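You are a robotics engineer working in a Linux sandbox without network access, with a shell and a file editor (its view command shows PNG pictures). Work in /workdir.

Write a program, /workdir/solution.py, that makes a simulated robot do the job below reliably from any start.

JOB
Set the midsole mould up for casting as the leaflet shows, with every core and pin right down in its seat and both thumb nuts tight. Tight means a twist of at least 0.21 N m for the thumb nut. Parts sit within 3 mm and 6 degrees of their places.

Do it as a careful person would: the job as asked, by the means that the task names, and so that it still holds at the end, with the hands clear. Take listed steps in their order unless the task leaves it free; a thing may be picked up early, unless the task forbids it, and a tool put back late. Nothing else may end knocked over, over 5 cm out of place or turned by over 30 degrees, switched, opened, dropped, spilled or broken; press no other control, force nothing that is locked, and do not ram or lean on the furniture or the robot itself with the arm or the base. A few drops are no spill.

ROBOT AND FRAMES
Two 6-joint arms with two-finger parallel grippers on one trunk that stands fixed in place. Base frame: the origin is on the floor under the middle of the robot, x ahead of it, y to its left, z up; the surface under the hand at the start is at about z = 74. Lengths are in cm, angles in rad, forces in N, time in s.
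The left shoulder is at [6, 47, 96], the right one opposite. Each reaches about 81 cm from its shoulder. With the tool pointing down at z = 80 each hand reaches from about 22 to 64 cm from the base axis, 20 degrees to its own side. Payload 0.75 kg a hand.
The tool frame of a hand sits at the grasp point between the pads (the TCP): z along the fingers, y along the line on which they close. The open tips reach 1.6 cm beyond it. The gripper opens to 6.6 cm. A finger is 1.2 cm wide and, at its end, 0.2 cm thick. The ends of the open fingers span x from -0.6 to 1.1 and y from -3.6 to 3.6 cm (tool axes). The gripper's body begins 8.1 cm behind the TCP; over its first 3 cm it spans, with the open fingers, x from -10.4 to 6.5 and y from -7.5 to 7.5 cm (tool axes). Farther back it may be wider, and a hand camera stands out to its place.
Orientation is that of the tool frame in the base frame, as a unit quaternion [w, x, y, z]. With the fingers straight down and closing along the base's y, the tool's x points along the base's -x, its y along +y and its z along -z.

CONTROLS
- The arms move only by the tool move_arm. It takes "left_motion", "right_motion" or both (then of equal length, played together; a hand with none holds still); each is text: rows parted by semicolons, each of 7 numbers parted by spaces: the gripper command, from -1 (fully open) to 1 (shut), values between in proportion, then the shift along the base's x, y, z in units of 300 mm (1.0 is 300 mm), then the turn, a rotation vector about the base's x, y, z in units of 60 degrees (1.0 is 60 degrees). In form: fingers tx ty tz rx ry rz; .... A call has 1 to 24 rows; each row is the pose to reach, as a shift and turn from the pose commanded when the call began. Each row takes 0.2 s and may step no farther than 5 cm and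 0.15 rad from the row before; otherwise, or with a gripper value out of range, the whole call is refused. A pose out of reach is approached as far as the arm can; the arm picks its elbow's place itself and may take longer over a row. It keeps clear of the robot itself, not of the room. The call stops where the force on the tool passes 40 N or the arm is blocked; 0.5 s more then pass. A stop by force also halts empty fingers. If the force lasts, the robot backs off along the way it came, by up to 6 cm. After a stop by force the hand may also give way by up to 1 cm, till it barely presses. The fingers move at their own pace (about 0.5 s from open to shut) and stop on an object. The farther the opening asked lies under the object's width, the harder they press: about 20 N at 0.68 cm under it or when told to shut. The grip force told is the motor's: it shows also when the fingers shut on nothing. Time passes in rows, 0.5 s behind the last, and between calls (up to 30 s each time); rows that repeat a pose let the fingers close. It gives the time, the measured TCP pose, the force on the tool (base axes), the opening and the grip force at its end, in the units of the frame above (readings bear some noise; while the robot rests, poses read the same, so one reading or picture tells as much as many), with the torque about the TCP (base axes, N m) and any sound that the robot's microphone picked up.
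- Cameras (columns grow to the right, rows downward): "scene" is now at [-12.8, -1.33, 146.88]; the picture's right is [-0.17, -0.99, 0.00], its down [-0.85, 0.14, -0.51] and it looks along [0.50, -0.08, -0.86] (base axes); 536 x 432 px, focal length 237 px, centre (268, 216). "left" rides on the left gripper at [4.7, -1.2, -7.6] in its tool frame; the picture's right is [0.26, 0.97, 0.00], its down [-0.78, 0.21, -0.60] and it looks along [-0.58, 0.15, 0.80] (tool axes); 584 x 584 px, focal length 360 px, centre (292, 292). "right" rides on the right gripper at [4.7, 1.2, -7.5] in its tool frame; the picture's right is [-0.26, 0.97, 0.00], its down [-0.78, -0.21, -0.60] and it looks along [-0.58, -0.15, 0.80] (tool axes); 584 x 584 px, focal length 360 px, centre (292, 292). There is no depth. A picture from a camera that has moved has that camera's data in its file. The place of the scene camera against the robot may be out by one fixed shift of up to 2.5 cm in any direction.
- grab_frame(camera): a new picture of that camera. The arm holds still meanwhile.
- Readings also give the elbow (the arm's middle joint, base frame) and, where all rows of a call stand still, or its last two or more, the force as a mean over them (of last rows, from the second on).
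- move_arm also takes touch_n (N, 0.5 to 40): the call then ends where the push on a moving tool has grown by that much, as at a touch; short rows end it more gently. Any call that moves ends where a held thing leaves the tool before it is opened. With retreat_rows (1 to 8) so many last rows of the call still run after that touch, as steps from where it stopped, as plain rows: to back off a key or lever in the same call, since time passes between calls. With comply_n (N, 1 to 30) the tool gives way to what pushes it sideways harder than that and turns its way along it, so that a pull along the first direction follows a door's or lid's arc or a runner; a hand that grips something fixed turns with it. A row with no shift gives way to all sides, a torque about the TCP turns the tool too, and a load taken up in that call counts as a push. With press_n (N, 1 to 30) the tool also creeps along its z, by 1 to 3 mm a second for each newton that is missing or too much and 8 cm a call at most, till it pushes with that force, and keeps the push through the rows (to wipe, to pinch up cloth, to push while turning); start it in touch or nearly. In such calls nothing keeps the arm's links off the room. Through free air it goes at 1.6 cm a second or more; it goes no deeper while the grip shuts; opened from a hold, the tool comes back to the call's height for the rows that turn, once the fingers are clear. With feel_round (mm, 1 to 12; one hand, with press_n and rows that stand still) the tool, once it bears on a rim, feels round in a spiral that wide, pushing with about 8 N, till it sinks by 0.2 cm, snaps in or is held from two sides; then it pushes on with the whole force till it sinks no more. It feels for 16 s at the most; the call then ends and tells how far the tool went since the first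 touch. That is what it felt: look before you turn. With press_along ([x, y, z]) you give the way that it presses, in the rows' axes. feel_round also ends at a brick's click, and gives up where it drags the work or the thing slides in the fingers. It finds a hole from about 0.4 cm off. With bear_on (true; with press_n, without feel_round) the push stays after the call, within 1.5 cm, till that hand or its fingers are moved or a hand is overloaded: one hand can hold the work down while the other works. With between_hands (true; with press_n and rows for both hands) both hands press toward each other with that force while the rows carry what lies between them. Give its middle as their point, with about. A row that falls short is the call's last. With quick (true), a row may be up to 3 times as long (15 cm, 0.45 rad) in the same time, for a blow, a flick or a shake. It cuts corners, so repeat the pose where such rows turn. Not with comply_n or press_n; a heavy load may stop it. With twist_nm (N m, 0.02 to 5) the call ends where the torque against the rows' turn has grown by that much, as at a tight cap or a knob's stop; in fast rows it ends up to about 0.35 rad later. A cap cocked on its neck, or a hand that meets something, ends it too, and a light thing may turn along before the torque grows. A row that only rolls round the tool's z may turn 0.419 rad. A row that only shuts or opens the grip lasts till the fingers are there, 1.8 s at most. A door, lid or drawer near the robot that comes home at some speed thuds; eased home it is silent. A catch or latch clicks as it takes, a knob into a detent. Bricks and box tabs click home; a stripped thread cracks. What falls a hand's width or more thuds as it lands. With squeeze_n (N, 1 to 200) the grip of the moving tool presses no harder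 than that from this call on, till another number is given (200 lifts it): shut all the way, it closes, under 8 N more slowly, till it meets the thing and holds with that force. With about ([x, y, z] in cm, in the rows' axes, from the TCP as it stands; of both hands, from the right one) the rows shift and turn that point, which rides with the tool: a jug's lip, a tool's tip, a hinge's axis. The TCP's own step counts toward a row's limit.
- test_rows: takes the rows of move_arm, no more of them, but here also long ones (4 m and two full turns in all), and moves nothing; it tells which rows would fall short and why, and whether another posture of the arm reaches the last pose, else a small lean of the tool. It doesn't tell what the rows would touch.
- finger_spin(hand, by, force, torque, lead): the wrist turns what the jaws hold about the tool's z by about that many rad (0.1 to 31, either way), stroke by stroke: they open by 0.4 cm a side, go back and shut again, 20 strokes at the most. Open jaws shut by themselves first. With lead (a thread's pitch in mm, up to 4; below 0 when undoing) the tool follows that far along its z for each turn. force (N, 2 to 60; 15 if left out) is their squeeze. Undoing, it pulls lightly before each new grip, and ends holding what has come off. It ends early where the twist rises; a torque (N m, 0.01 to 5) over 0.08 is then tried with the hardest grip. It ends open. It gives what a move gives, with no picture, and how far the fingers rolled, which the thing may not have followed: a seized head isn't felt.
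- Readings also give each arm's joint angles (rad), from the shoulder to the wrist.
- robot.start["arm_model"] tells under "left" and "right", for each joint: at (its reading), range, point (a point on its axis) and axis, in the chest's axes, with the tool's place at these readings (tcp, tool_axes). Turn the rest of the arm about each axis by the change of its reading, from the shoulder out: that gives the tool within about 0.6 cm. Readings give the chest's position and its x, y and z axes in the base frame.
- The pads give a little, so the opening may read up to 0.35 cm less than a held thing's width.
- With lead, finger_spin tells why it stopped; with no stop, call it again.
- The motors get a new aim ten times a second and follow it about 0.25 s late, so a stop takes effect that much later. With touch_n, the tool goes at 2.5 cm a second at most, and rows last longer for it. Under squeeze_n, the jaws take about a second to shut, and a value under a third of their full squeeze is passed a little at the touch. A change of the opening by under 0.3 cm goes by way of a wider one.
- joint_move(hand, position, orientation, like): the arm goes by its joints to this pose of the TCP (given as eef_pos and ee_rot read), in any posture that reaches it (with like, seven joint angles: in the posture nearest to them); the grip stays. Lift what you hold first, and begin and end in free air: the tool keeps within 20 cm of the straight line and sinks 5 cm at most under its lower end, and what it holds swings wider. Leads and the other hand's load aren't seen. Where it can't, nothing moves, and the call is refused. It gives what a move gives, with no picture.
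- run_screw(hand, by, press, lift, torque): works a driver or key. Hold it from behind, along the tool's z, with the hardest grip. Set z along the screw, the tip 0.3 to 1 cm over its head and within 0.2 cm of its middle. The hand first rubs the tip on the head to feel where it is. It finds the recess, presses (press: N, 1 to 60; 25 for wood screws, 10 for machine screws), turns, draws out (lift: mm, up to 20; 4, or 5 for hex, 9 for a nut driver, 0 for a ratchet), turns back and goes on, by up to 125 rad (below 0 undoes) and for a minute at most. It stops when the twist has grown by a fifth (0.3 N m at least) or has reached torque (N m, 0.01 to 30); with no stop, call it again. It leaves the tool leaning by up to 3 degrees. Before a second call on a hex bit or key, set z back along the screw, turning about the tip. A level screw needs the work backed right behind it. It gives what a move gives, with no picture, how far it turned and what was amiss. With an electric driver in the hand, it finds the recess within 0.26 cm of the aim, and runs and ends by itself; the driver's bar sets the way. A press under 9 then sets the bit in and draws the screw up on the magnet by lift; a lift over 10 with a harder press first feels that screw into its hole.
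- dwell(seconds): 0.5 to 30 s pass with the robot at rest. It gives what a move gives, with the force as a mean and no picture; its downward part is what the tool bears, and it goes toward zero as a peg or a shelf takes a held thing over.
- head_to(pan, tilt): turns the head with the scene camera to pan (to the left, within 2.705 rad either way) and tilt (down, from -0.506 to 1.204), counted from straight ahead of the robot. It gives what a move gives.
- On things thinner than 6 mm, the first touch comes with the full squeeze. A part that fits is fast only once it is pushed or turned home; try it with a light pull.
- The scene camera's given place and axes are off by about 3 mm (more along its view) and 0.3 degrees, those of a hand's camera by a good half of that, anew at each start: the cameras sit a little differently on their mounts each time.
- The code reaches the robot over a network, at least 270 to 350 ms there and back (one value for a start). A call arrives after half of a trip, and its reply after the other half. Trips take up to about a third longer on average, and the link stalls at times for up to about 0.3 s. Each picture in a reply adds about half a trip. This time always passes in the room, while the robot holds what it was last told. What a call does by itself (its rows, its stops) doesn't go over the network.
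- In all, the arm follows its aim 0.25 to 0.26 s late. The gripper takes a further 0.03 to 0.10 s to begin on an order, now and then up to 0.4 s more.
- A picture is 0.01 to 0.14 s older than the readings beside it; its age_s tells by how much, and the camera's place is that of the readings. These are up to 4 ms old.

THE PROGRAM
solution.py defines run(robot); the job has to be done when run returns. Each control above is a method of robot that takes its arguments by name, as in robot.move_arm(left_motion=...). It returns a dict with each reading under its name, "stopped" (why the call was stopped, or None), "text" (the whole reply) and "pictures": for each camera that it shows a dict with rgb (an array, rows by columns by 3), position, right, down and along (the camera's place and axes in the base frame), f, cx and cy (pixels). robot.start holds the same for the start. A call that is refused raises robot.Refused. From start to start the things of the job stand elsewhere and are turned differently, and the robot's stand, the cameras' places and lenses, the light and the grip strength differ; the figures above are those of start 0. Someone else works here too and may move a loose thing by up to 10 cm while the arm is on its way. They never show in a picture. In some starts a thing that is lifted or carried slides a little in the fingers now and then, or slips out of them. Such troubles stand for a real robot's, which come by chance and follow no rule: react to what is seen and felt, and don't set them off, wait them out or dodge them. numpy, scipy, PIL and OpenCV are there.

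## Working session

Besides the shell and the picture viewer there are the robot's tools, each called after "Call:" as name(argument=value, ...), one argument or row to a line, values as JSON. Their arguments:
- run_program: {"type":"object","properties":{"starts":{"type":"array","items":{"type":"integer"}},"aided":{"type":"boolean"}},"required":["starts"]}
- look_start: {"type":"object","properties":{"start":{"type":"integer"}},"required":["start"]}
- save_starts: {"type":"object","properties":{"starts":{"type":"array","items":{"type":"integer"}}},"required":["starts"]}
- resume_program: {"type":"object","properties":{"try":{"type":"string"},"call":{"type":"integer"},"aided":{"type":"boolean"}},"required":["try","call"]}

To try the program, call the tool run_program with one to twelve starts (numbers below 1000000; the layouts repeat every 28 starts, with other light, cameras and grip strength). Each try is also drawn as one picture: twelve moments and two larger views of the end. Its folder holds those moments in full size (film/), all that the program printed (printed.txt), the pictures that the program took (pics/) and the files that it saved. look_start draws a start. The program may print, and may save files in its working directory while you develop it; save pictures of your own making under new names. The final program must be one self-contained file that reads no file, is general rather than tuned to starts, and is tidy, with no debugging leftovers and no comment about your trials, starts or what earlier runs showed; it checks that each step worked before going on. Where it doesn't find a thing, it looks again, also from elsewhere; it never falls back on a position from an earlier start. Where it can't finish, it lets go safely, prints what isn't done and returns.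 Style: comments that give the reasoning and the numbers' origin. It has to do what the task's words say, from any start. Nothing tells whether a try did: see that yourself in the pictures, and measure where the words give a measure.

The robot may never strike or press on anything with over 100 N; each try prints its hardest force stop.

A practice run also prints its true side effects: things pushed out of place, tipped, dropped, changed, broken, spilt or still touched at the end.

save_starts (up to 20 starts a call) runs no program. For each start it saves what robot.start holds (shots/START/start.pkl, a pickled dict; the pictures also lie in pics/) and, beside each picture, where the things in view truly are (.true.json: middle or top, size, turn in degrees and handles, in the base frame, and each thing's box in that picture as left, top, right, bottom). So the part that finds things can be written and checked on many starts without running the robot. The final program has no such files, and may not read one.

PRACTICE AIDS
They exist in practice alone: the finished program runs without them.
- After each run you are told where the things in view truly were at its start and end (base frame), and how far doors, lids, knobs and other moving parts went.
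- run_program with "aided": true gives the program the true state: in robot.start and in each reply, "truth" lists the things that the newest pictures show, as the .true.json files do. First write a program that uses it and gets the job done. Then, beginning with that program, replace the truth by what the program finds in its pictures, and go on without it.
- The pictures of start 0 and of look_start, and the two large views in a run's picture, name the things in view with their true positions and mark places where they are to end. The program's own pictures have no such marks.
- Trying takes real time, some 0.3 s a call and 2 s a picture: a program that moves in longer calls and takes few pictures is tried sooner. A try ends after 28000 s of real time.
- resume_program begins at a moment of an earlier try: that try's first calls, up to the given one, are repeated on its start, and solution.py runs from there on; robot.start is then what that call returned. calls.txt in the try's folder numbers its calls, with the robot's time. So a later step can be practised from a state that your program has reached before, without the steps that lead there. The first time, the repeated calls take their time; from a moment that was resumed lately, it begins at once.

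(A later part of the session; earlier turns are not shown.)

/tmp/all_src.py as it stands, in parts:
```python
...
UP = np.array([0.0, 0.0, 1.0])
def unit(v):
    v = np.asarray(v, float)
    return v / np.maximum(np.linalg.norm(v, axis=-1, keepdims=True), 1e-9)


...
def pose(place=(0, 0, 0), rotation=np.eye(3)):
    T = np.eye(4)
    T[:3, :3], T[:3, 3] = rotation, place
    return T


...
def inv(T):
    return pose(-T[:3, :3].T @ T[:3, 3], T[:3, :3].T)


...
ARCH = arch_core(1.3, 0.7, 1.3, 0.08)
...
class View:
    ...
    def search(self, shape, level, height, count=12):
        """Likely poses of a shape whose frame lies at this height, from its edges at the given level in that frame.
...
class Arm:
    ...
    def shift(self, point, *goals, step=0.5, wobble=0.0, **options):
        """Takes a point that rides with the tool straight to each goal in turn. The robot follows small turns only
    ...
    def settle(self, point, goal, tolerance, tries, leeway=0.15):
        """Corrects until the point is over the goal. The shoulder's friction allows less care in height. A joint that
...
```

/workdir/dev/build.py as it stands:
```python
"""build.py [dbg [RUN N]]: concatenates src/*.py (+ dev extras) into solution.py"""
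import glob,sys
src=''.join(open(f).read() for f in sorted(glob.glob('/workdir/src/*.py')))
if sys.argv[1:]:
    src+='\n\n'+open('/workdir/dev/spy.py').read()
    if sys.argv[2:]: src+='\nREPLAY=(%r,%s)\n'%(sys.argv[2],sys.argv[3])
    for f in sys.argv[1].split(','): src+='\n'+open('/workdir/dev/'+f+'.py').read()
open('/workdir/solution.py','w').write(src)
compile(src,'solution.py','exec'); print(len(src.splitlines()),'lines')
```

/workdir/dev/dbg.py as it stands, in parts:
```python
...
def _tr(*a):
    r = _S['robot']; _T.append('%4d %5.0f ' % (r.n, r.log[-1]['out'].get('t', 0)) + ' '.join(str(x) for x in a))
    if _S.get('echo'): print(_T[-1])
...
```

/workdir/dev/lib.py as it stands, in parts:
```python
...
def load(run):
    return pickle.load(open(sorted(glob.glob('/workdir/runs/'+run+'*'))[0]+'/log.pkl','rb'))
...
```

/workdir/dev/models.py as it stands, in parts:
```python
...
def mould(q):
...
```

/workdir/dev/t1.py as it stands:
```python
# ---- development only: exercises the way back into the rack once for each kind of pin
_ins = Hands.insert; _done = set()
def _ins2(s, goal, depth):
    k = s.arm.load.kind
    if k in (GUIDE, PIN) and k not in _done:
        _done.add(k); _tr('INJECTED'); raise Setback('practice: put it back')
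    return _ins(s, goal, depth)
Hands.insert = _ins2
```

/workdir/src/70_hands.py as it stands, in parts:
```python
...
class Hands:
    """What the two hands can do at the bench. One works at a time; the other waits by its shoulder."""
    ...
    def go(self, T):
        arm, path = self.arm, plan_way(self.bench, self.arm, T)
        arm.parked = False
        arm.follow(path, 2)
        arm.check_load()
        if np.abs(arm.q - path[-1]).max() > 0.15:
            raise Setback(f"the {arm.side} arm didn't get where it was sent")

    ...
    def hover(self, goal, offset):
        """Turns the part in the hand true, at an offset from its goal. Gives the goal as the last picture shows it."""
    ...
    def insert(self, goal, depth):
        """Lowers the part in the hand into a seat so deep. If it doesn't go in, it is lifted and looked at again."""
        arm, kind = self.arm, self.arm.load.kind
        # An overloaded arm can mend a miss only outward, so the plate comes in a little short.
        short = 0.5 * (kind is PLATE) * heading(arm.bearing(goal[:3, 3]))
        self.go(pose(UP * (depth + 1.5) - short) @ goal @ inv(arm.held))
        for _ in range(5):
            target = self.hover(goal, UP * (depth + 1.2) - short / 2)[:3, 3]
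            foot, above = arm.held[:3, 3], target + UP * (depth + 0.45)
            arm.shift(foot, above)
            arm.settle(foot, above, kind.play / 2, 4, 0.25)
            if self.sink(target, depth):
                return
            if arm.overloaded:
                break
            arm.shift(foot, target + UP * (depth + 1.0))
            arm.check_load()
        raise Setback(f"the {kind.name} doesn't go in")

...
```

Call:
run_program(
  starts=[517,16,21,33,309,512],
  aided=true,
)

```text
start 517: the program ran to its end; ended at 244 s after 102 calls; force stops 0; side effects: none; picture: runs/037_start517/film.png
truly, at the start (base frame, cm): core pin middle [46.8, -28.4, 76.0], turned -90.0 degrees; core pin middle [46.8, -32.2, 76.0], turned -90.0 degrees; core pin middle [51.2, -32.2, 76.0], turned -90.0 degrees; core pin middle [46.8, -36.0, 76.0], turned -90.0 degrees; core pin middle [51.2, -36.0, 76.0], turned -90.0 degrees; sprue bush middle [39.3, -23.3, 75.1], turned 38.0 degrees; guide pin middle [51.2, -39.8, 77.0], turned -90.0 degrees; guide pin middle [46.8, -43.6, 77.0], turned -90.0 degrees; guide pin middle [51.2, -43.6, 77.0], turned -90.0 degrees; heel core middle [30.5, -26.7, 75.1], turned 28.0 degrees; ball core middle [41.8, -29.5, 75.1], turned 178.0 degrees; arch core middle [35.5, -35.2, 74.6], turned -91.0 degrees; cover plate middle [33.0, -0.2, 75.6], turned -86.0 degrees; thumb nut middle [53.6, 13.1, 74.7], turned -90.0 degrees; thumb nut middle [54.4, 19.9, 74.7], turned 165.0 degrees; leaflet middle [71.6, -8.4, 87.3], turned -90.0 degrees
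truly, at the end (base frame, cm): core pin middle [51.2, -28.4, 76.0], turned -90.0 degrees; core pin middle [46.8, -32.2, 76.0], turned -90.0 degrees; core pin middle [51.2, -32.2, 76.0], turned -90.0 degrees; core pin middle [46.8, -36.0, 76.0], turned -90.0 degrees; core pin middle [51.2, -36.0, 76.0], turned -90.0 degrees; sprue bush middle [39.3, -23.3, 75.1], turned 38.0 degrees; guide pin middle [51.2, -39.8, 77.0], turned -90.0 degrees; guide pin middle [46.8, -43.6, 77.0], turned -90.0 degrees; guide pin middle [51.2, -43.6, 77.0], turned -90.0 degrees; heel core middle [30.5, -26.7, 75.1], turned 28.0 degrees; ball core middle [41.8, -29.5, 75.1], turned 178.0 degrees; cover plate middle [33.0, -0.2, 75.6], turned -86.0 degrees; thumb nut middle [53.6, 13.1, 74.7], turned -90.0 degrees; thumb nut middle [54.4, 19.9, 74.7], turned 165.0 degrees; right outsole middle [52.5, 66.5, 75.5], turned -93.0 degrees
calls 102 cpu 19 setbacks 0

start 16: the program ran to its end; ended at 97 s after 37 calls; force stops 0; side effects: none; picture: runs/037_start16/film.png
truly, at the start (base frame, cm): core pin middle [46.8, -28.4, 76.0], turned -90.0 degrees; core pin middle [46.8, -32.2, 76.0], turned -90.0 degrees; sprue bush middle [56.0, -30.9, 75.1], turned -55.0 degrees; guide pin middle [51.2, -39.8, 77.0], turned -90.0 degrees; guide pin middle [46.8, -43.6, 77.0], turned -90.0 degrees; guide pin middle [51.2, -43.6, 77.0], turned -90.0 degrees; heel core middle [33.6, -8.6, 75.1], turned -86.0 degrees; ball core middle [27.6, -17.8, 75.1], turned -32.0 degrees; arch core middle [35.0, -36.2, 74.6], turned 107.0 degrees; cover plate middle [33.6, 11.3, 75.6], turned -91.0 degrees; thumb nut middle [43.2, 14.4, 74.7], turned 147.0 degrees; thumb nut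 middle [57.2, 12.3, 74.7], turned -80.0 degrees
truly, at the end (base frame, cm): core pin middle [46.8, -32.2, 76.0], turned -90.0 degrees; core pin middle [51.2, -32.2, 76.0], turned -90.0 degrees; core pin middle [46.8, -36.0, 76.0], turned -90.0 degrees; core pin middle [51.2, -36.0, 76.0], turned -90.0 degrees; sprue bush middle [56.0, -30.9, 75.1], turned -55.0 degrees; guide pin middle [51.2, -39.8, 77.0], turned -90.0 degrees; guide pin middle [46.8, -43.6, 77.0], turned -90.0 degrees; guide pin middle [51.2, -43.6, 77.0], turned -90.0 degrees; heel core middle [33.6, -8.6, 75.1], turned -86.0 degrees; ball core middle [27.6, -17.8, 75.1], turned -32.0 degrees; arch core middle [48.3, -5.7, 77.0], turned -90.0 degrees; cover plate middle [33.6, 11.3, 75.6], turned -91.0 degrees; thumb nut middle [43.2, 14.4, 74.7], turned 147.0 degrees; thumb nut middle [57.2, 12.3, 74.7], turned -80.0 degrees; right outsole middle [52.5, 66.5, 75.5], turned -93.0 degrees
calls 37 cpu 14 setbacks 0

start 21: the program ran to its end; ended at 94 s after 37 calls; force stops 0; side effects: none; picture: runs/037_start21/film.png
truly, at the start (base frame, cm): core pin middle [42.3, -22.6, 75.0], turned 30.0 degrees; core pin middle [51.2, -28.4, 76.0], turned -90.0 degrees; core pin middle [46.8, -32.2, 76.0], turned -90.0 degrees; core pin middle [51.2, -32.2, 76.0], turned -90.0 degrees; core pin middle [46.8, -36.0, 76.0], turned -90.0 degrees; core pin middle [51.2, -36.0, 76.0], turned -90.0 degrees; sprue bush middle [61.5, -8.8, 75.1], turned -25.0 degrees; guide pin middle [51.2, -39.8, 77.0], turned -90.0 degrees; guide pin middle [46.8, -43.6, 77.0], turned -90.0 degrees; guide pin middle [51.2, -43.6, 77.0], turned -90.0 degrees; heel core middle [29.9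, -28.0, 75.1], turned -143.0 degrees; ball core middle [34.7, -17.6, 75.1], turned -107.0 degrees; arch core middle [40.0, -36.0, 74.6], turned -67.0 degrees; cover plate middle [34.1, 2.0, 75.6], turned 79.0 degrees; thumb nut middle [37.8, 19.6, 74.7], turned -92.0 degrees; thumb nut middle [48.0, 31.7, 74.7], turned -62.0 degrees
truly, at the end (base frame, cm): core pin middle [46.8, -32.2, 76.0], turned -90.0 degrees; core pin middle [51.2, -32.2, 76.0], turned -90.0 degrees; core pin middle [46.8, -36.0, 76.0], turned -90.0 degrees; core pin middle [51.2, -36.0, 76.0], turned -90.0 degrees; sprue bush middle [61.5, -8.8, 75.1], turned -25.0 degrees; guide pin middle [51.2, -39.8, 77.0], turned -90.0 degrees; guide pin middle [46.8, -43.6, 77.0], turned -90.0 degrees; guide pin middle [51.2, -43.6, 77.0], turned -90.0 degrees; heel core middle [29.9, -28.0, 75.1], turned -143.0 degrees; ball core middle [34.7, -17.6, 75.1], turned -107.0 degrees; arch core middle [48.3, -5.6, 77.0], turned 90.0 degrees; cover plate middle [34.1, 2.0, 75.6], turned 79.0 degrees; thumb nut middle [37.8, 19.6, 74.7], turned -92.0 degrees; thumb nut middle [48.0, 31.7, 74.7], turned -62.0 degrees; right outsole middle [52.5, 66.5, 75.5], turned -93.0 degrees
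calls 37 cpu 14 setbacks 0

start 33: the program ran to its end; ended at 102 s after 42 calls; force stops 0; side effects: none; picture: runs/037_start33/film.png
truly, at the start (base frame, cm): core pin middle [51.8, -28.4, 76.0], turned -90.0 degrees; core pin middle [56.2, -28.4, 76.0], turned -90.0 degrees; core pin middle [51.8, -32.2, 76.0], turned -90.0 degrees; core pin middle [56.2, -32.2, 76.0], turned -90.0 degrees; core pin middle [51.8, -36.0, 76.0], turned -90.0 degrees; core pin middle [56.2, -36.0, 76.0], turned -90.0 degrees; sprue bush middle [61.9, -17.7, 75.1], turned -70.0 degrees; guide pin middle [56.2, -39.8, 77.0], turned -90.0 degrees; guide pin middle [56.2, -43.6, 77.0], turned -90.0 degrees; heel core middle [44.4, -31.9, 75.1], turned -162.0 degrees; ball core middle [41.4, -23.3, 75.1], turned 4.0 degrees; arch core middle [45.6, -27.6, 74.6], turned -1.0 degrees; cover plate middle [38.3, -0.7, 75.6], turned -91.0 degrees; thumb nut middle [58.0, 11.5, 74.7], turned 27.0 degrees; thumb nut middle [57.0, 20.4, 74.7], turned 16.0 degrees
truly, at the end (base frame, cm): core pin middle [56.2, -28.4, 76.0], turned -90.0 degrees; core pin middle [51.8, -32.2, 76.0], turned -90.0 degrees; core pin middle [56.2, -32.2, 76.0], turned -90.0 degrees; core pin middle [51.8, -36.0, 76.0], turned -90.0 degrees; core pin middle [56.2, -36.0, 76.0], turned -90.0 degrees; guide pin middle [56.2, -39.8, 77.0], turned -90.0 degrees; guide pin middle [51.8, -43.6, 77.0], turned -90.0 degrees; guide pin middle [56.2, -43.6, 77.0], turned -90.0 degrees; heel core middle [44.4, -31.9, 75.1], turned -162.0 degrees; ball core middle [41.4, -23.3, 75.1], turned 4.0 degrees; cover plate middle [38.3, -0.7, 75.6], turned -91.0 degrees; thumb nut middle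 [58.0, 11.5, 74.7], turned 27.0 degrees; thumb nut middle [57.0, 20.4, 74.7], turned 16.0 degrees
calls 42 cpu 14 setbacks 0

start 309: the program ran to its end; ended at 90 s after 36 calls; force stops 0; side effects: none; picture: runs/037_start309/film.png
truly, at the start (base frame, cm): core pin middle [46.8, -28.4, 76.0], turned -90.0 degrees; core pin middle [51.2, -28.4, 76.0], turned -90.0 degrees; core pin middle [46.8, -32.2, 76.0], turned -90.0 degrees; core pin middle [51.2, -32.2, 76.0], turned -90.0 degrees; core pin middle [46.8, -36.0, 76.0], turned -90.0 degrees; core pin middle [51.2, -36.0, 76.0], turned -90.0 degrees; sprue bush middle [30.2, -37.0, 75.1], turned 133.0 degrees; guide pin middle [51.2, -39.8, 77.0], turned -90.0 degrees; guide pin middle [46.8, -43.6, 77.0], turned -90.0 degrees; guide pin middle [51.2, -43.6, 77.0], turned -90.0 degrees; heel core middle [30.6, -18.5, 75.1], turned 8.0 degrees; ball core middle [39.2, -26.3, 75.1], turned -87.0 degrees; arch core middle [35.6, -35.2, 74.6], turned -161.0 degrees; cover plate middle [33.2, 5.2, 75.6], turned -88.0 degrees; thumb nut middle [37.5, 27.8, 74.7], turned -121.0 degrees; thumb nut middle [50.8, 23.2, 74.7], turned -115.0 degrees
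truly, at the end (base frame, cm): core pin middle [51.2, -28.4, 76.0], turned -90.0 degrees; core pin middle [46.8, -32.2, 76.0], turned -90.0 degrees; core pin middle [51.2, -32.2, 76.0], turned -90.0 degrees; core pin middle [46.8, -36.0, 76.0], turned -90.0 degrees; core pin middle [51.2, -36.0, 76.0], turned -90.0 degrees; sprue bush middle [30.2, -37.0, 75.1], turned 133.0 degrees; guide pin middle [51.2, -39.8, 77.0], turned -90.0 degrees; guide pin middle [46.8, -43.6, 77.0], turned -90.0 degrees; guide pin middle [51.2, -43.6, 77.0], turned -90.0 degrees; heel core middle [30.6, -18.5, 75.1], turned 8.0 degrees; ball core middle [39.2, -26.3, 75.1], turned -87.0 degrees; arch core middle [48.3, -5.7, 77.0], turned -90.0 degrees; cover plate middle [33.2, 5.2, 75.6], turned -88.0 degrees; thumb nut middle [37.5, 27.8, 74.7], turned -121.0 degrees; thumb nut middle [50.8, 23.2, 74.7], turned -115.0 degrees; right outsole middle [52.5, 66.5, 75.5], turned -93.0 degrees
calls 36 cpu 14 setbacks 0

start 512: the program ran to its end; ended at 96 s after 40 calls; force stops 0; side effects: none; picture: runs/037_start512/film.png
truly, at the start (base frame, cm): core pin middle [54.2, -27.4, 75.9], turned 57.0 degrees; core pin middle [56.8, -36.0, 76.0], turned -90.0 degrees; core pin middle [61.2, -36.0, 76.0], turned -90.0 degrees; sprue bush middle [40.2, -42.4, 75.1], turned -17.0 degrees; guide pin middle [61.2, -39.8, 77.0], turned -90.0 degrees; guide pin middle [56.8, -43.6, 77.0], turned -90.0 degrees; guide pin middle [61.2, -43.6, 77.0], turned -90.0 degrees; heel core middle [42.3, -27.6, 75.1], turned -60.0 degrees; ball core middle [48.4, -28.5, 75.1], turned -85.0 degrees; arch core middle [45.5, -39.0, 74.6], turned 169.0 degrees; cover plate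 middle [43.4, -2.7, 75.6], turned -93.0 degrees; thumb nut middle [55.4, 12.9, 74.7], turned -132.0 degrees; thumb nut middle [55.3, 19.6, 74.7], turned -42.0 degrees
truly, at the end (base frame, cm): core pin middle [61.2, -28.4, 76.0], turned -90.0 degrees; core pin middle [56.8, -32.2, 76.0], turned -90.0 degrees; core pin middle [61.2, -32.2, 76.0], turned -90.0 degrees; core pin middle [56.8, -36.0, 76.0], turned -90.0 degrees; core pin middle [61.2, -36.0, 76.0], turned -90.0 degrees; sprue bush middle [40.2, -42.4, 75.1], turned -17.0 degrees; guide pin middle [61.2, -39.8, 77.0], turned -90.0 degrees; guide pin middle [56.8, -43.6, 77.0], turned -90.0 degrees; guide pin middle [61.2, -43.6, 77.0], turned -90.0 degrees; heel core middle [42.3, -27.6, 75.1], turned -60.0 degrees; ball core middle [48.4, -28.5, 75.1], turned -85.0 degrees; cover plate middle [43.4, -2.7, 75.6], turned -93.0 degrees; thumb nut middle [55.4, 12.9, 74.7], turned -132.0 degrees; thumb nut middle [55.3, 19.6, 74.7], turned -42.0 degrees
calls 40 cpu 14 setbacks 0
```

```bash
cd /workdir; for d in runs/037_*; do echo == $d; grep -E "flat|SETBACK|height|sink|TAKE" $d/trace.txt | cut -c1-190; done
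```

```text
== runs/037_start16
  12     0 TAKE arch core right cost 1.3 tilt0.17 az-1.28 st0.3 | tilt0.17 az1.56 st0.2 tip [0.  0.  0.9] 
  29    76   sink arch core True 2
  32     0    height arch core -1.5 0.96/43 yaw -179.6 TRUE [48.3, -5.7, 77.0] y-90 t0
  35     0    flat True TRUE [48.3, -5.7, 77.0] y-90 t0 [('0.87', '0.005', '-0.08')]
== runs/037_start21
  12     0 TAKE arch core right cost 1.2 tilt0.17 az-1.17 st0.3 | tilt0.17 az1.57 st0.1 tip [0.  0.  0.9] 
  30    77   sink arch core True 2
  33     0    height arch core -1.2 0.91/41 yaw -179.6 TRUE [48.3, -5.6, 77.0] y90 t0
  35     0    flat True TRUE [48.3, -5.6, 77.0] y90 t0 [('0.81', '0.018', '-0.15')]
== runs/037_start309
  12     0 TAKE arch core right cost 1.8 tilt0.09 az0.34 st0.5 | tilt0.09 az1.58 st0.4 tip [0.  0.  0.9] 
  28    70   sink arch core True 2
  31     0    height arch core -2.1 0.94/42 yaw -179.4 TRUE [48.3, -5.7, 77.0] y-90 t0
  34     0    flat True TRUE [48.3, -5.7, 77.0] y-90 t0 [('0.78', '-0.002', '-0.09')]
== runs/037_start33
  12     0 TAKE arch core right cost 2.5 tilt0.52 az3.12 st0.6 | tilt0.52 az1.57 st0.5 tip [0.1 0.  0.9] 
  34    83   sink arch core True 3
  37     0    height arch core -0.7 0.89/36 yaw 178.8 TRUE [53.2, -5.7, 77.0] y-90 t0
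  40     0    flat True TRUE [53.2, -5.7, 77.0] y-90 t0 [('0.91', '0.001', '-0.09')]
== runs/037_start512
  12     0 TAKE arch core right cost 3.6 tilt0.70 az-1.78 st0.6 | tilt0.70 az0.00 st0.4 tip [0.  0.2 0.9] 
  33    80   sink arch core True 2
  36     0    height arch core -0.3 0.88/48 yaw -0.5 TRUE [58.3, -5.6, 77.0] y-90 t0
  38     0    flat True TRUE [58.3, -5.6, 77.0] y-90 t0 [('0.79', '-0.003', '-0.03')]
== runs/037_start517
  12     0 TAKE arch core right cost 1.3 tilt0.26 az1.56 st0.4 | tilt0.26 az1.57 st0.1 tip [0.1 0.  0.9] 
  35    96   sink arch core False 6
  51   135   sink arch core False 7
  69   174   sink arch core False 6
  85   210   sink arch core False 5
  96   228   sink arch core True 2
  99     0    height arch core -0.2 0.89/38 yaw -177.8 TRUE [48.3, -5.6, 77.0] y-88 t0
 101     0    flat True TRUE [48.3, -5.6, 77.0] y-88 t0 [('0.81', '0.023', '-0.07')]
```

```bash
cd /workdir; sed -n '/TAKE/,$p' runs/037_start517/trace.txt | cut -c1-200; head -22 runs/037_start517/trace.txt | cut -c1-160
```

```text
  12     0 TAKE arch core right cost 1.3 tilt0.26 az1.56 st0.4 | tilt0.26 az1.57 st0.1 tip [0.1 0.  0.9] 
  14     0    learn r mould 0.96/127 innov [-1.2  0.6  0.4] rest [-0.3  0.1  0.3]
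  14     0    measure arch core True 0.87/55 moved [ 0.9 -0.8 -0.4] at [ 36.3 -36.5  74. ] yaw 89.7+-17.2 TRUE [35.5, -35.2, 74.6] y-91 t0
  14     0    gone something brass [ 40.9 -25.2  74. ]
  14     0    new sprue bush [ 40.3 -24.5  74. ] yaw 7 lean 0 TRUE [39.3, -23.3, 75.1] y38 t0
  16    51    settle [ 1.1 -0.3 -0.7] -> [-0.4 -0.6  1.4] 1 F [ 3.8  0.9 -3.3]
  17    52    shut 1.27 32.9
  19     0    learn r mould 0.99/80 innov [-0.5  0.3  0.3] rest [-0.3  0.2  0.3]
  19     0    load 0.93/40  vs grip [-0.3  0.2  0.4] lean 0.8 yaw 89.6 TRUE [35.3, -35.2, 76.7] y-91 t1
  19     0  insert at [-1.4 -0.2 -1.4]
  22     0    learn r mould 0.95/95 innov [-0.2 -1.  -0.3] rest [ 0.1 -0.3 -0. ]
  22     0    load 0.93/42  vs grip [-0.2  0.   0.6] lean 1.3 yaw 90.7 TRUE [47.8, -5.8, 78.3] y-90 t1
  24     0    learn r mould 0.91/92 innov [-0.2 -0.5 -0.3] rest [-0.1 -0.3 -0.2]
  24     0    load 0.98/44 SLID vs grip [-1.  -0.1  1.9] lean 1.1 yaw 89.3 TRUE [48.4, -5.7, 78.9] y-91 t0
  29    75    settle [-1.8  0.4 -0.9] -> [-0.2  0.7 -0.6] 4 F [ 5.7  4.7 -1.5]
  29    75   mouth at 76.98 floor 76.38 give [0.31 0.45 1.  ] reach 142
  30    77    push [ 0.4 -0.3  0.7] goal z 76.73 F [5.9 5.  3. ] w 1.27 TRUE [48.2, -5.9, 77.7] y-91 t1
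  31    79    push [1.2 1.5 3.7] goal z 76.35 F [4.1 1.4 5.7] w 1.27 TRUE [48.3, -5.8, 77.6] y-91 t2
  32    83    circle [0.8 0.5 3.3] goal z 76.42 F [-3.1 -1.6 -0.7] w 1.27 TRUE [48.2, -6.0, 77.6] y-91 t3
  33    87    circle [ 1.9 -1.2  2.8] goal z 76.42 F [5.2 3.1 1.1] w 1.27 TRUE [48.3, -6.1, 77.6] y-91 t4
  34    91    circle [ 0.6 -0.1  3.6] goal z 76.40 F [ 3.4  3.5 -0.4] w 1.27 TRUE [48.2, -6.0, 77.6] y-91 t5
  35    96    circle [ 0.9 -0.9  3.4] goal z 76.40 F [-3.7 -3.1 -0.6] w 1.27 TRUE [48.3, -6.1, 77.7] y-92 t8
  35    96   sink arch core False 6
  37     0    learn r mould 0.91/91 innov [ 0.1 -0.3 -0.3] rest [ 0.1 -0.2 -0.2]
  37     0    load 0.99/47 SLID vs grip [ 1.1 -0.1 -0.4] lean 7.5 yaw 88.6 TRUE [48.1, -6.0, 78.9] y-92 t9
  39     0    learn r mould 0.88/86 innov [ 0.1 -0.3 -0.1] rest [ 0.1 -0.2 -0.1]
  39     0    load 0.97/46  vs grip [ 0.   0.1 -0. ] lean 0.5 yaw 89.6 TRUE [48.5, -5.8, 79.3] y-90 t1
  44   110    settle [-1.4  2.2  0.3] -> [-0.7 -0.1 -1.6] 4 F [-4.7 -3.5  0.2]
  44   110   mouth at 76.99 floor 76.39 give [0.35 0.45 1.  ] reach 139
  45   112    push [-1.3  1.   2.2] goal z 76.74 F [ 3.7  1.8 -0.3] w 1.27 TRUE [48.1, -5.9, 77.8] y-90 t0
  46   116    circle [ 0.2 -0.5  1.7] goal z 76.66 F [-4.3 -2.9 -0.5] w 1.27 TRUE [48.2, -6.1, 77.7] y-90 t1
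  47   118    push [0.9 2.  3.8] goal z 76.39 F [-6.1 -5.6 -0.3] w 1.27 TRUE [48.3, -5.8, 77.7] y-90 t0
  48   122    circle [0.1 1.6 2.9] goal z 76.46 F [4.2 3.1 0.4] w 1.27 TRUE [48.1, -5.9, 77.7] y-91 t1
  49   126    circle [0.4 1.5 3.2] goal z 76.45 F [5.4 2.1 1. ] w 1.27 TRUE [48.2, -5.9, 77.7] y-91 t1
  50   131    circle [-0.3  0.8  3.5] goal z 76.45 F [ 5.   2.6 -0.4] w 1.27 TRUE [48.1, -6.0, 77.7] y-91 t2
  51   135    circle [-0.3  0.9  2.9] goal z 76.45 F [ 7.   4.5 -3.6] w 1.27 TRUE [48.1, -6.0, 77.7] y-91 t2
  51   135   sink arch core False 7
  53     0    learn r mould 0.91/92 innov [ 0.1  0.3 -0. ] rest [ 0.1  0.2 -0. ]
  53     0    load 0.99/46 SLID vs grip [ 0.4 -0.  -0.8] lean 2.9 yaw 88.1 TRUE [48.2, -6.0, 78.9] y-91 t4
  55     0    learn r mould 0.89/85 innov [-0.1 -0.2 -0. ] rest [-0.1 -0.2 -0. ]
  55     0    load 0.99/46  vs grip [-0.  -0.   0.2] lean 0.5 yaw 90.3 TRUE [48.4, -5.8, 79.2] y-89 t1
  63   153    settle [-1.6  2.2  0.6] -> [-0.7 -1.1  0.4] 7 F [-1.6 -1.4 -2.6]
  63   153   mouth at 77.00 floor 76.40 give [0.34 0.45 1.  ] reach 138
  64   155    push [ 0.9 -0.4  0.6] goal z 76.75 F [0.7 0.2 2.2] w 1.27 TRUE [48.3, -6.0, 77.7] y-88 t1
  65   157    push [2.2 1.2 4.6] goal z 76.36 F [1.7 0.3 6.8] w 1.27 TRUE [48.3, -5.9, 77.7] y-89 t2
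  66   161    circle [1.5 0.9 2.7] goal z 76.51 F [-0.3 -0.1  0.1] w 1.27 TRUE [48.3, -5.9, 77.6] y-89 t1
  67   166    circle [0.8 1.  2.9] goal z 76.48 F [2.4 1.3 1.7] w 1.27 TRUE [48.2, -5.9, 77.6] y-90 t1
  68   170    circle [1.4 0.2 2.7] goal z 76.47 F [4.1 3.9 0. ] w 1.27 TRUE [48.3, -6.0, 77.6] y-91 t3
  69   174    circle [ 0.9 -0.6  2.7] goal z 76.43 F [ 7.5  5.1 -1.7] w 1.27 TRUE [48.2, -6.1, 77.6] y-91 t4
  69   174   sink arch core False 6
  71     0    learn r mould 0.93/88 innov [ 0.1  0.1 -0.1] rest [ 0.1  0.1 -0.1]
  71     0    load 0.98/46 SLID vs grip [ 0.6  0.  -0.6] lean 3.4 yaw 88.3 TRUE [48.2, -5.9, 78.7] y-91 t5
  73     0    learn r mould 0.88/84 innov [-0.1 -0.1 -0.2] rest [-0.1 -0.1 -0.2]
  73     0    load 0.95/45  vs grip [ 0.   0.1 -0.1] lean 0.8 yaw 89.4 TRUE [48.3, -5.6, 79.3] y-89 t1
  80   191    settle [ 0.3 -0.5  0.1] -> [ 0.5  0.2 -1. ] 6 F [-5.8 -4.9  0.3]
  80   191   mouth at 76.98 floor 76.38 give [0.35 0.43 1.  ] reach 137
  81   193    push [-0.3 -0.4  1.4] goal z 76.73 F [1.2 0.2 4.8] w 1.27 TRUE [48.1, -6.0, 77.7] y-89 t1
  82   197    circle [ 0.8 -0.5  2.4] goal z 76.57 F [-2.4 -2.2  1.7] w 1.27 TRUE [48.2, -6.0, 77.6] y-89 t1
  83   201    circle [ 1.4 -1.3  2.7] goal z 76.51 F [4.2 1.8 2.5] w 1.27 TRUE [48.2, -6.1, 77.6] y-90 t1
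  84   206    circle [ 1.1 -0.   3.1] goal z 76.49 F [ 7.1  3.8 -1.9] w 1.27 TRUE [48.2, -6.0, 77.6] y-90 t2
  85   210    circle [ 0.6 -0.4  3.2] goal z 76.49 F [ 6.6  5.4 -2.3] w 1.27 TRUE [48.2, -6.0, 77.6] y-90 t1
  85   210   sink arch core False 5
  87     0    learn r mould 0.92/84 innov [ 0.   0.3 -0.1] rest [ 0.   0.3 -0.1]
  87     0    load 0.96/44  vs grip [-0.  -0.1  0. ] lean 0.7 yaw 88.3 TRUE [48.0, -5.9, 78.6] y-90 t2
  89     0    learn r mould 0.90/85 innov [ 0.   0.1 -0.2] rest [ 0.   0.1 -0.1]
  89     0    load 0.94/43  vs grip [-0.1 -0.1  0.3] lean 0.2 yaw 90.2 TRUE [48.3, -5.9, 79.1] y-89 t3
  94   223    settle [ 1.  -0.3  0.4] -> [ 0.1 -0.6  1.3] 4 F [-4.2 -2.1  0.2]
  94   223   mouth at 76.99 floor 76.39 give [0.32 0.44 1.  ] reach 138
  95   226    push [0.9 0.9 0.3] goal z 76.74 F [-0.5 -0.8  1.6] w 1.27 TRUE [48.3, -5.8, 77.6] y-88 t2
  96   228    push [1.1 3.4 1.5] goal z 76.32 F [2.5 3.  1.8] w 1.27 TRUE [48.3, -5.6, 77.3] y-88 t2
  96   228   sink arch core True 2
  96   228  inserted
  99     0    learn r mould 0.98/117 innov [ 0.1  0.1 -0. ] rest [ 0.1  0.1 -0. ]
  99     0    height arch core -0.2 0.89/38 yaw -177.8 TRUE [48.3, -5.6, 77.0] y-88 t0
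  99     0  views of [49.2 -7.  77. ] (11, [(0.8, np.float64(-0.5237409260342502)), (0.6, np.float64(-0.7482013229060717)), (0.9, np.float64(-0.2992805291624287))])
 101     0    learn r mould 0.89/133 innov [-0.3  0.1  0.3] rest [-0.2  0.1  0.2]
 101     0    flat True TRUE [48.3, -5.6, 77.0] y-88 t0 [('0.81', '0.023', '-0.07')]
   0     0  survey
   0     0  overview
   4     0 layout True (array([49.4, -8.4, 77.8]), np.float64(-90.0)) (array([ 50.1, -37.9,  76.4]), np.float64(-90.8)) (array([63.1, -9.5, 74. ]), np.float64(-
   4     0    new something brass [54.9 11.9 74. ] yaw 0 lean 0 
   4     0    new something brass [55.7 18.9 74. ] yaw 0 lean 0 
   4     0    new something brass [ 40.9 -25.2  74. ] yaw 0 lean 0 
   4     0    new something brass [ 36.3 -36.9  74. ] yaw 0 lean 0 
   4     0    new something blue [ 31.6 -28.7  74. ] yaw 0 lean 0 
   4     0    new something green [ 43.3 -31.5  74. ] yaw 0 lean 0 
   4     0  calibrate
   6     0    mount True [ 0.4 -1.2  0.3]
   6     0    learn r mould 0.98/317 innov [-17.4  10.1  -4. ] rest [-0.  0.  0.]
   8     0    learn r mould 0.99/311 innov [ 1.8 -2.3  0.8] rest [ 0.1 -0.1  0.2]
  10     0    learn r mould 0.99/293 innov [ 2.8 -0.7  0.7] rest [0.2 0.  0.2]
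  10     0  views of [ 50.1 -37.9  76.4] (22, [(0.8, 0.0), (0.6, 0.6), (1.0, -0.6)])
  12     0    learn r rack 0.93/113 innov [-3.8  5.8 -1.4] rest [-3.4  5.8 -0.8]
  12     0    gone something brass [ 36.3 -36.9  74. ]
  12     0    gone something green [ 43.3 -31.5  74. ]
  12     0    new arch core [ 36.2 -36.5  74. ] yaw 89 lean 0 TRUE [35.5, -35.2, 74.6] y-91 t0
  12     0    new ball core [ 42.5 -30.8  74. ] yaw 9 lean 0 TRUE [41.8, -29.5, 75.1] y178 t0
  12     0 TAKE arch core right cost 1.3 tilt0.26 az1.56 st0.4 | tilt0.26 az1.57 st0.1 tip [0.1 0.  0.9] 
  14     0    learn r mould 0.96/127 innov [-1.2  0.6  0.4] rest [-0.3  0.1  0.3]
```

```bash
cd /workdir; cat > /tmp/y.py <<'E'
import glob,re,numpy as np,pickle,collections
from scipy.spatial.transform import Rotation
res=collections.defaultdict(list)
for f in sorted(glob.glob('/workdir/runs/0[23]*/trace.txt')):
    if f.split('/')[3]<'028': continue
    L=open(f).read().split('\n'); txt='\n'.join(L)
    m=re.findall(r'height arch core .*TRUE \[(.*?)\]',txt)
    if not m: continue
    c=np.array(eval(m[-1])); X=round((c[0]-3.3)/5)*5+3.5; Y=round((c[1]+0.6)/5)*5-7
    az=None; first=None; k=0
    for l in L:
        if ' TAKE ' in l: az=float(re.findall(r'az(-?[\d.]+)',l)[1])+(-0.25 if ' right ' in l else 0.25)
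        if 'insert at' in l: s=np.array(l.split('[')[1].split(']')[0].split(),float); k=0
        if 'mouth at' in l: first=None
        m=re.search(r' push .*TRUE \[(.*?)\] y(-?\d+) t(\d+)',l)
        if m and first is None: first=np.array(eval(m.group(1))); tl=int(m.group(3))
        m=re.search(r'sink (.*) (True|False) (\d+)',l)
        if m and first is not None and abs(s[0])<13:
            o=first[:2]-(X+s[1],Y-s[0]); a=o@(np.cos(az),np.sin(az)); b=o@(-np.sin(az),np.cos(az))
            if np.linalg.norm(o)<1.5: res[m.group(1)].append((m.group(2)=='True',k,a,b,tl))
            if m.group(2)=='False': print(f.split('/')[3],m.group(1),'try',k,'along %.2f across %.2f tilt %d'%(a,b,tl))
            k+=1
for n,R in res.items():
    A=np.array(R,float); print(n,len(A),'fail',int((A[:,0]==0).sum()),'along %.2f+-%.2f across %.2f+-%.2f'%(A[:,2].mean(),A[:,2].std(),A[:,3].mean(),A[:,3].std()))
E
python3 /tmp/y.py
```

```text
028_start1 thumb nut try 0 along -2.61 across 4.26 tilt 2
028_start1 thumb nut try 1 along -2.75 across 4.30 tilt 2
028_start1 sprue bush try 0 along -1.38 across 4.81 tilt 2
028_start1 sprue bush try 1 along -1.36 across 4.71 tilt 1
028_start2 heel core try 0 along 5.08 across 1.15 tilt 2
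028_start2 thumb nut try 0 along 1.65 across 4.51 tilt 1
028_start20 core pin try 0 along -1.47 across 9.08 tilt 0
028_start20 core pin try 1 along -1.47 across 9.08 tilt 0
028_start20 core pin try 2 along -1.47 across 9.08 tilt 0
028_start20 core pin try 3 along -1.47 across 9.08 tilt 0
028_start20 core pin try 4 along -1.47 across 9.08 tilt 0
028_start20 core pin try 0 along -1.47 across 9.08 tilt 0
028_start21 core pin try 0 along -3.15 across 3.89 tilt 9
028_start21 core pin try 1 along -3.21 across 3.97 tilt 13
028_start24 thumb nut try 0 along -3.32 across 3.48 tilt 2
028_start24 sprue bush try 0 along -1.41 across 4.91 tilt 3
028_start26 guide pin try 0 along 1.63 across 4.62 tilt 1
028_start26 guide pin try 1 along 1.54 across 4.65 tilt 2
028_start26 thumb nut try 0 along -2.61 across 4.26 tilt 1
028_start27 arch core try 0 along 4.70 across 1.41 tilt 1
028_start27 core pin try 0 along -3.15 across 3.89 tilt 2
028_start27 core pin try 1 along -3.21 across 3.97 tilt 2
028_start7 heel core try 0 along 4.73 across 1.27 tilt 1
028_start8 heel core try 0 along 2.49 across 4.45 tilt 1
028_start8 guide pin try 0 along 2.39 across 4.28 tilt 1
028_start8 core pin try 0 along -0.71 across 5.07 tilt 4
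029_start122 guide pin try 0 along 2.48 across 4.34 tilt 1
029_start122 cover plate try 0 along -1.16 across 4.97 tilt 1
029_start122 core pin try 0 along 4.99 across 1.07 tilt 1
029_start31 arch core try 0 along 4.82 across 1.34 tilt 1
029_start32 sprue bush try 0 along -1.41 across 4.70 tilt 3
029_start33 arch core try 0 along 4.53 across 1.26 tilt 2
029_start33 ball core try 0 along 4.82 across 1.34 tilt 2
029_start33 heel core try 0 along 3.93 across 2.93 tilt 0
029_start33 guide pin try 0 along 2.72 across 4.44 tilt 2
029_start33 guide pin try 1 along 2.39 across 4.28 tilt 2
029_start39 guide pin try 0 along 2.46 across 4.59 tilt 2
029_start41 guide pin try 0 along 2.39 across 4.28 tilt 1
029_start42 heel core try 0 along 4.13 across 2.83 tilt 1
029_start42 guide pin try 0 along 2.57 across 4.29 tilt 1
029_start42 guide pin try 1 along 2.57 across 4.29 tilt 1
029_start42 guide pin try 2 along 2.43 across 4.25 tilt 2
029_start42 guide pin try 3 along 2.57 across 4.29 tilt 2
029_start42 guide pin try 4 along 2.43 across 4.25 tilt 3
029_start47 arch core try 0 along 4.63 across 1.29 tilt 2
029_start47 thumb nut try 0 along -1.76 across 4.36 tilt 1
029_start47 thumb nut try 1 along -1.82 across 4.55 tilt 1
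029_start47 core pin try 0 along 3.76 across 2.99 tilt 1
029_start49 guide pin try 0 along 2.39 across 4.28 tilt 1
029_start49 core pin try 0 along -3.05 across 4.09 tilt 18
029_start49 core pin try 1 along -3.27 across 4.05 tilt 24
029_start49 core pin try 2 along -2.93 across 3.93 tilt 25
029_start49 core pin try 3 along -3.11 across 4.17 tilt 31
029_start49 core pin try 4 along -2.93 across 3.93 tilt 33
030_start18 thumb nut try 0 along 1.86 across 4.65 tilt 0
030_start22 arch core try 0 along 4.71 across 1.36 tilt 1
030_start29 cover plate try 0 along -0.97 across 4.81 tilt 1
030_start35 thumb nut try 0 along -5.13 across 0.88 tilt 2
030_start35 thumb nut try 1 along -4.69 across 1.12 tilt 2
030_start35 core pin try 0 along 2.66 across 4.24 tilt 0
030_start35 core pin try 1 along 2.69 across 4.10 tilt 1
030_start48 cover plate try 0 along -1.21 across 4.95 tilt 1
030_start48 core pin try 0 along 4.14 across 5.73 tilt 0
030_start48 core pin try 1 along 4.14 across 5.73 tilt 0
030_start48 sprue bush try 0 along -1.31 across 4.93 tilt 3
030_start55 guide pin try 0 along 2.66 across 4.24 tilt 1
030_start55 sprue bush try 0 along -1.36 across 4.92 tilt 3
030_start55 sprue bush try 1 along -1.41 across 4.70 tilt 2
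030_start55 sprue bush try 2 along -1.41 across 4.70 tilt 3
030_start67 core pin try 0 along -2.67 across 4.46 tilt 2
030_start67 core pin try 1 along -2.48 across 4.34 tilt 2
030_start67 core pin try 2 along -2.62 across 4.37 tilt 2
030_start77 sprue bush try 0 along 4.55 across 1.17 tilt 0
032_start23 thumb nut try 0 along 1.82 across 4.55 tilt 0
032_start23 core pin try 0 along 5.66 across -2.37 tilt 0
032_start23 core pin try 1 along 5.66 across -2.37 tilt 0
032_start29 thumb nut try 0 along 1.96 across 4.50 tilt 1
032_start29 thumb nut try 1 along 2.03 across 4.69 tilt 2
033_start309 thumb nut try 0 along 1.92 across 4.52 tilt 2
033_start309 thumb nut try 1 along 1.79 across 4.46 tilt 2
033_start316 guide pin try 0 along 2.44 across 4.36 tilt 2
033_start316 thumb nut try 0 along 0.49 across 4.88 tilt 1
033_start316 thumb nut try 1 along 0.81 across 5.04 tilt 2
033_start316 thumb nut try 2 along 0.50 across 4.98 tilt 2
033_start316 thumb nut try 3 along 0.70 across 4.95 tilt 1
033_start316 thumb nut try 4 along 0.60 across 4.97 tilt 2
033_start316 core pin try 0 along -0.85 across 4.93 tilt 1
033_start319 guide pin try 0 along 2.49 across 4.45 tilt 1
033_start319 guide pin try 1 along 2.58 across 4.40 tilt 2
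033_start319 guide pin try 2 along 2.61 across 4.26 tilt 0
033_start319 guide pin try 3 along 2.39 across 4.28 tilt 1
033_start319 core pin try 0 along -2.71 across 4.32 tilt 3
033_start319 core pin try 1 along -2.61 across 4.15 tilt 2
033_start319 core pin try 0 along -0.82 across 4.73 tilt 2
033_start320 thumb nut try 0 along -2.35 across 4.31 tilt 1
033_start324 thumb nut try 0 along 1.98 across 4.71 tilt 2
033_start324 core pin try 0 along 4.87 across 1.14 tilt 2
033_start324 core pin try 1 along 4.87 across 1.14 tilt 1
033_start326 guide pin try 0 along 2.39 across 4.28 tilt 1
033_start326 guide pin try 1 along 2.53 across 4.31 tilt 2
033_start326 thumb nut try 0 along 1.74 across 4.48 tilt 2
033_start327 guide pin try 0 along 2.48 across 4.23 tilt 2
033_start327 guide pin try 1 along 2.43 across 4.14 tilt 4
033_start327 core pin try 0 along 3.01 across 3.74 tilt 1
033_start328 core pin try 0 along 5.18 across 1.12 tilt 1
033_start328 core pin try 1 along 4.97 across 1.17 tilt 2
033_start333 sprue bush try 0 along -1.46 across 4.89 tilt 2
033_start335 thumb nut try 0 along 1.82 across 4.55 tilt 2
033_start335 thumb nut try 1 along 1.67 across 4.71 tilt 0
033_start335 thumb nut try 2 along 1.70 across 4.49 tilt 2
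033_start335 core pin try 0 along -3.19 across 4.11 tilt 4
033_start335 sprue bush try 0 along 4.58 across 1.07 tilt 1
033_start335 sprue bush try 1 along 4.46 across 1.14 tilt 2
033_start335 sprue bush try 2 along 4.63 across 0.88 tilt 1
034_start326 thumb nut try 0 along 1.87 across 4.54 tilt 1
034_start326 thumb nut try 1 along 1.87 across 4.54 tilt 2
034_start326 thumb nut try 2 along 1.78 across 4.57 tilt 3
034_start326 thumb nut try 3 along 1.87 across 4.54 tilt 2
034_start326 thumb nut try 4 along 1.81 across 4.67 tilt 2
034_start326 thumb nut try 0 along 1.90 across 4.63 tilt 1
037_start517 arch core try 0 along 4.53 across 1.26 tilt 1
037_start517 arch core try 1 along 4.50 across 1.36 tilt 0
037_start517 arch core try 2 along 4.46 across 1.14 tilt 1
037_start517 arch core try 3 along 4.41 across 1.34 tilt 1
```

```bash
cd /workdir; sed -i 's/Y=round((c\[1\]+0.6)\/5)\*5-7/Y=round((c[1]+5.6)\/5)*5-7/; s/if m.group(2)==.False.: print.*/pass/' /tmp/y.py; cat >> /tmp/y.py <<'E'
for n,R in res.items():
    A=np.array(R,float); F=A[A[:,0]==0]; print(n,' '.join('(%d: %.2f %.2f)'%(r[1],r[2],r[3]) for r in F))
E
python3 /tmp/y.py
```

```text
arch core 69 fail 9 along -0.09+-0.11 across -0.01+-0.09
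ball core 55 fail 1 along 0.02+-0.10 across -0.02+-0.10
heel core 60 fail 5 along 0.03+-0.11 across -0.03+-0.08
guide pin 184 fail 24 along 0.01+-0.12 across 0.00+-0.07
cover plate 55 fail 3 along 0.03+-0.09 across 0.02+-0.10
thumb nut 134 fail 32 along 0.06+-0.13 across -0.05+-0.10
core pin 299 fail 27 along 0.02+-0.16 across -0.08+-0.11
sprue bush 65 fail 13 along -0.07+-0.14 across -0.04+-0.11
arch core (0: -0.15 0.17) (0: -0.02 0.10) (0: -0.32 0.02) (0: -0.22 0.05) (0: -0.14 0.17) (0: -0.32 0.02) (1: -0.34 0.12) (2: -0.39 -0.10) (3: -0.44 0.09)
ball core (0: -0.02 0.10)
heel core (0: 0.24 -0.14) (0: -0.12 0.07) (0: -0.04 0.14) (0: -0.08 -0.06) (0: 0.12 -0.16)
guide pin (0: -0.03 -0.09) (1: -0.13 -0.06) (0: -0.14 -0.04) (0: -0.09 0.05) (0: 0.19 0.12) (1: -0.14 -0.04) (0: -0.07 0.27) (0: -0.14 -0.04) (0: 0.00 0.00) (1: 0.00 0.00) (2: -0.14 -0.03) (3: 0.00 0.00) (4: -0.14 -0.03) (0: -0.14 -0.04) (0: 0.09 -0.05) (0: -0.09 0.05) (0: -0.04 0.14) (1: 0.05 0.09) (2: 0.09 -0.05) (3: -0.14 -0.04) (0: -0.14 -0.04) (1: 0.00 0.00) (0: -0.05 -0.09) (1: -0.10 -0.17)
cover plate (0: 0.07 0.12) (0: 0.22 -0.05) (0: -0.02 0.10)
thumb nut (0: -0.09 -0.05) (1: -0.22 -0.01) (0: 0.03 -0.22) (0: -0.02 -0.28) (0: -0.09 -0.05) (0: -0.09 -0.35) (1: -0.16 -0.16) (0: 0.19 -0.07) (0: -0.18 0.13) (1: 0.26 0.37) (0: 0.16 -0.16) (0: 0.25 -0.20) (1: 0.32 -0.01) (0: 0.25 -0.19) (1: 0.12 -0.26) (0: -0.21 -0.07) (1: 0.11 0.09) (2: -0.20 0.03) (3: 0.00 0.00) (4: -0.10 0.01) (0: 0.22 0.02) (0: 0.32 -0.01) (0: 0.12 -0.25) (0: 0.16 -0.16) (1: 0.00 0.00) (2: 0.03 -0.22) (0: 0.25 -0.19) (1: 0.25 -0.19) (2: 0.16 -0.16) (3: 0.25 -0.19) (4: 0.19 -0.06) (0: 0.28 -0.10)
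core pin (0: -0.16 -0.12) (1: -0.22 -0.04) (0: -0.16 -0.12) (1: -0.22 -0.04) (0: -0.41 0.08) (0: 0.15 -0.17) (0: -0.22 -0.04) (0: -0.06 0.08) (1: -0.28 0.04) (2: 0.06 -0.08) (3: -0.12 0.16) (4: 0.06 -0.08) (0: 0.09 -0.05) (1: 0.12 -0.19) (0: -0.10 0.17) (1: 0.09 0.05) (2: -0.05 0.09) (0: -0.10 -0.01) (0: -0.14 0.03) (1: -0.03 -0.14) (0: -0.07 -0.21) (0: 0.02 -0.10) (1: 0.02 -0.10) (0: -0.28 -0.02) (0: 0.34 -0.12) (1: 0.12 -0.07) (0: -0.20 0.10)
sprue bush (0: -0.19 -0.05) (1: -0.17 -0.14) (0: -0.22 0.05) (0: -0.17 -0.15) (0: -0.12 0.07) (0: -0.12 0.07) (1: -0.17 -0.15) (2: -0.17 -0.15) (0: -0.29 -0.07) (0: -0.22 0.05) (0: -0.27 -0.17) (1: -0.39 -0.10) (2: -0.22 -0.37)
```

```bash
cd /workdir; python3 - <<'E'
p='src/70_hands.py'; s=open(p).read()
old='''        for _ in range(5):
            target = self.hover(goal, UP * (depth + 1.2) - short / 2)[:3, 3]
'''
new='''        # A picture tells the held part's distance only to about 2 %, so after two misses the aim allows for that.
        for beyond in (0.0, 0.0, 0.2, -0.2, 0.0):
            target = self.hover(goal, UP * (depth + 1.2) - short / 2)[:3, 3]
            target = target + beyond * unit((arm.tool @ arm.mount)[:3, 2] * (1, 1, 0))
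'''
assert s.count(old)==1; open(p,'w').write(s.replace(old,new))
open('dev/cock.py','w').write('''_ins = Hands.insert
def _cock(s, goal, depth):
    if s.arm.load.kind is not ARCH or _S.get('cocked'): return _ins(s, goal, depth)
    _S['cocked'] = 1; k = int(abs(_S['robot'].start['right_ft_force'][0]) * 10 + abs(_S['robot'].start['left_ft_force'][1]) * 10) % 6
    off = s.bench.mould[:3, :3] @ np.array([(0.3, 0, 0), (-0.4, 0, 0), (0.2, 0, 0), (0, 0.3, 0), (-0.3, 0, 0), (0, -0.35, 0)][k]); _tr('COCK', off)
    goal = pose(off) @ goal; arm = s.arm
    s.go(pose(UP * (depth + 1.5)) @ goal @ inv(arm.held)); t = s.hover(goal, UP * (depth + 1.2))[:3, 3]; foot = arm.held[:3, 3]
    arm.shift(foot, t + UP * (depth + 0.45)); arm.settle(foot, t + UP * (depth + 0.45), 0.04, 4, 0.25); arm.shift(foot, t + UP * (depth - 0.1), step=0.2, bear=True)
Hands.insert = _cock
''')
E
python3 dev/build.py dbg,archonly,cock
```

```text
2667 lines
```

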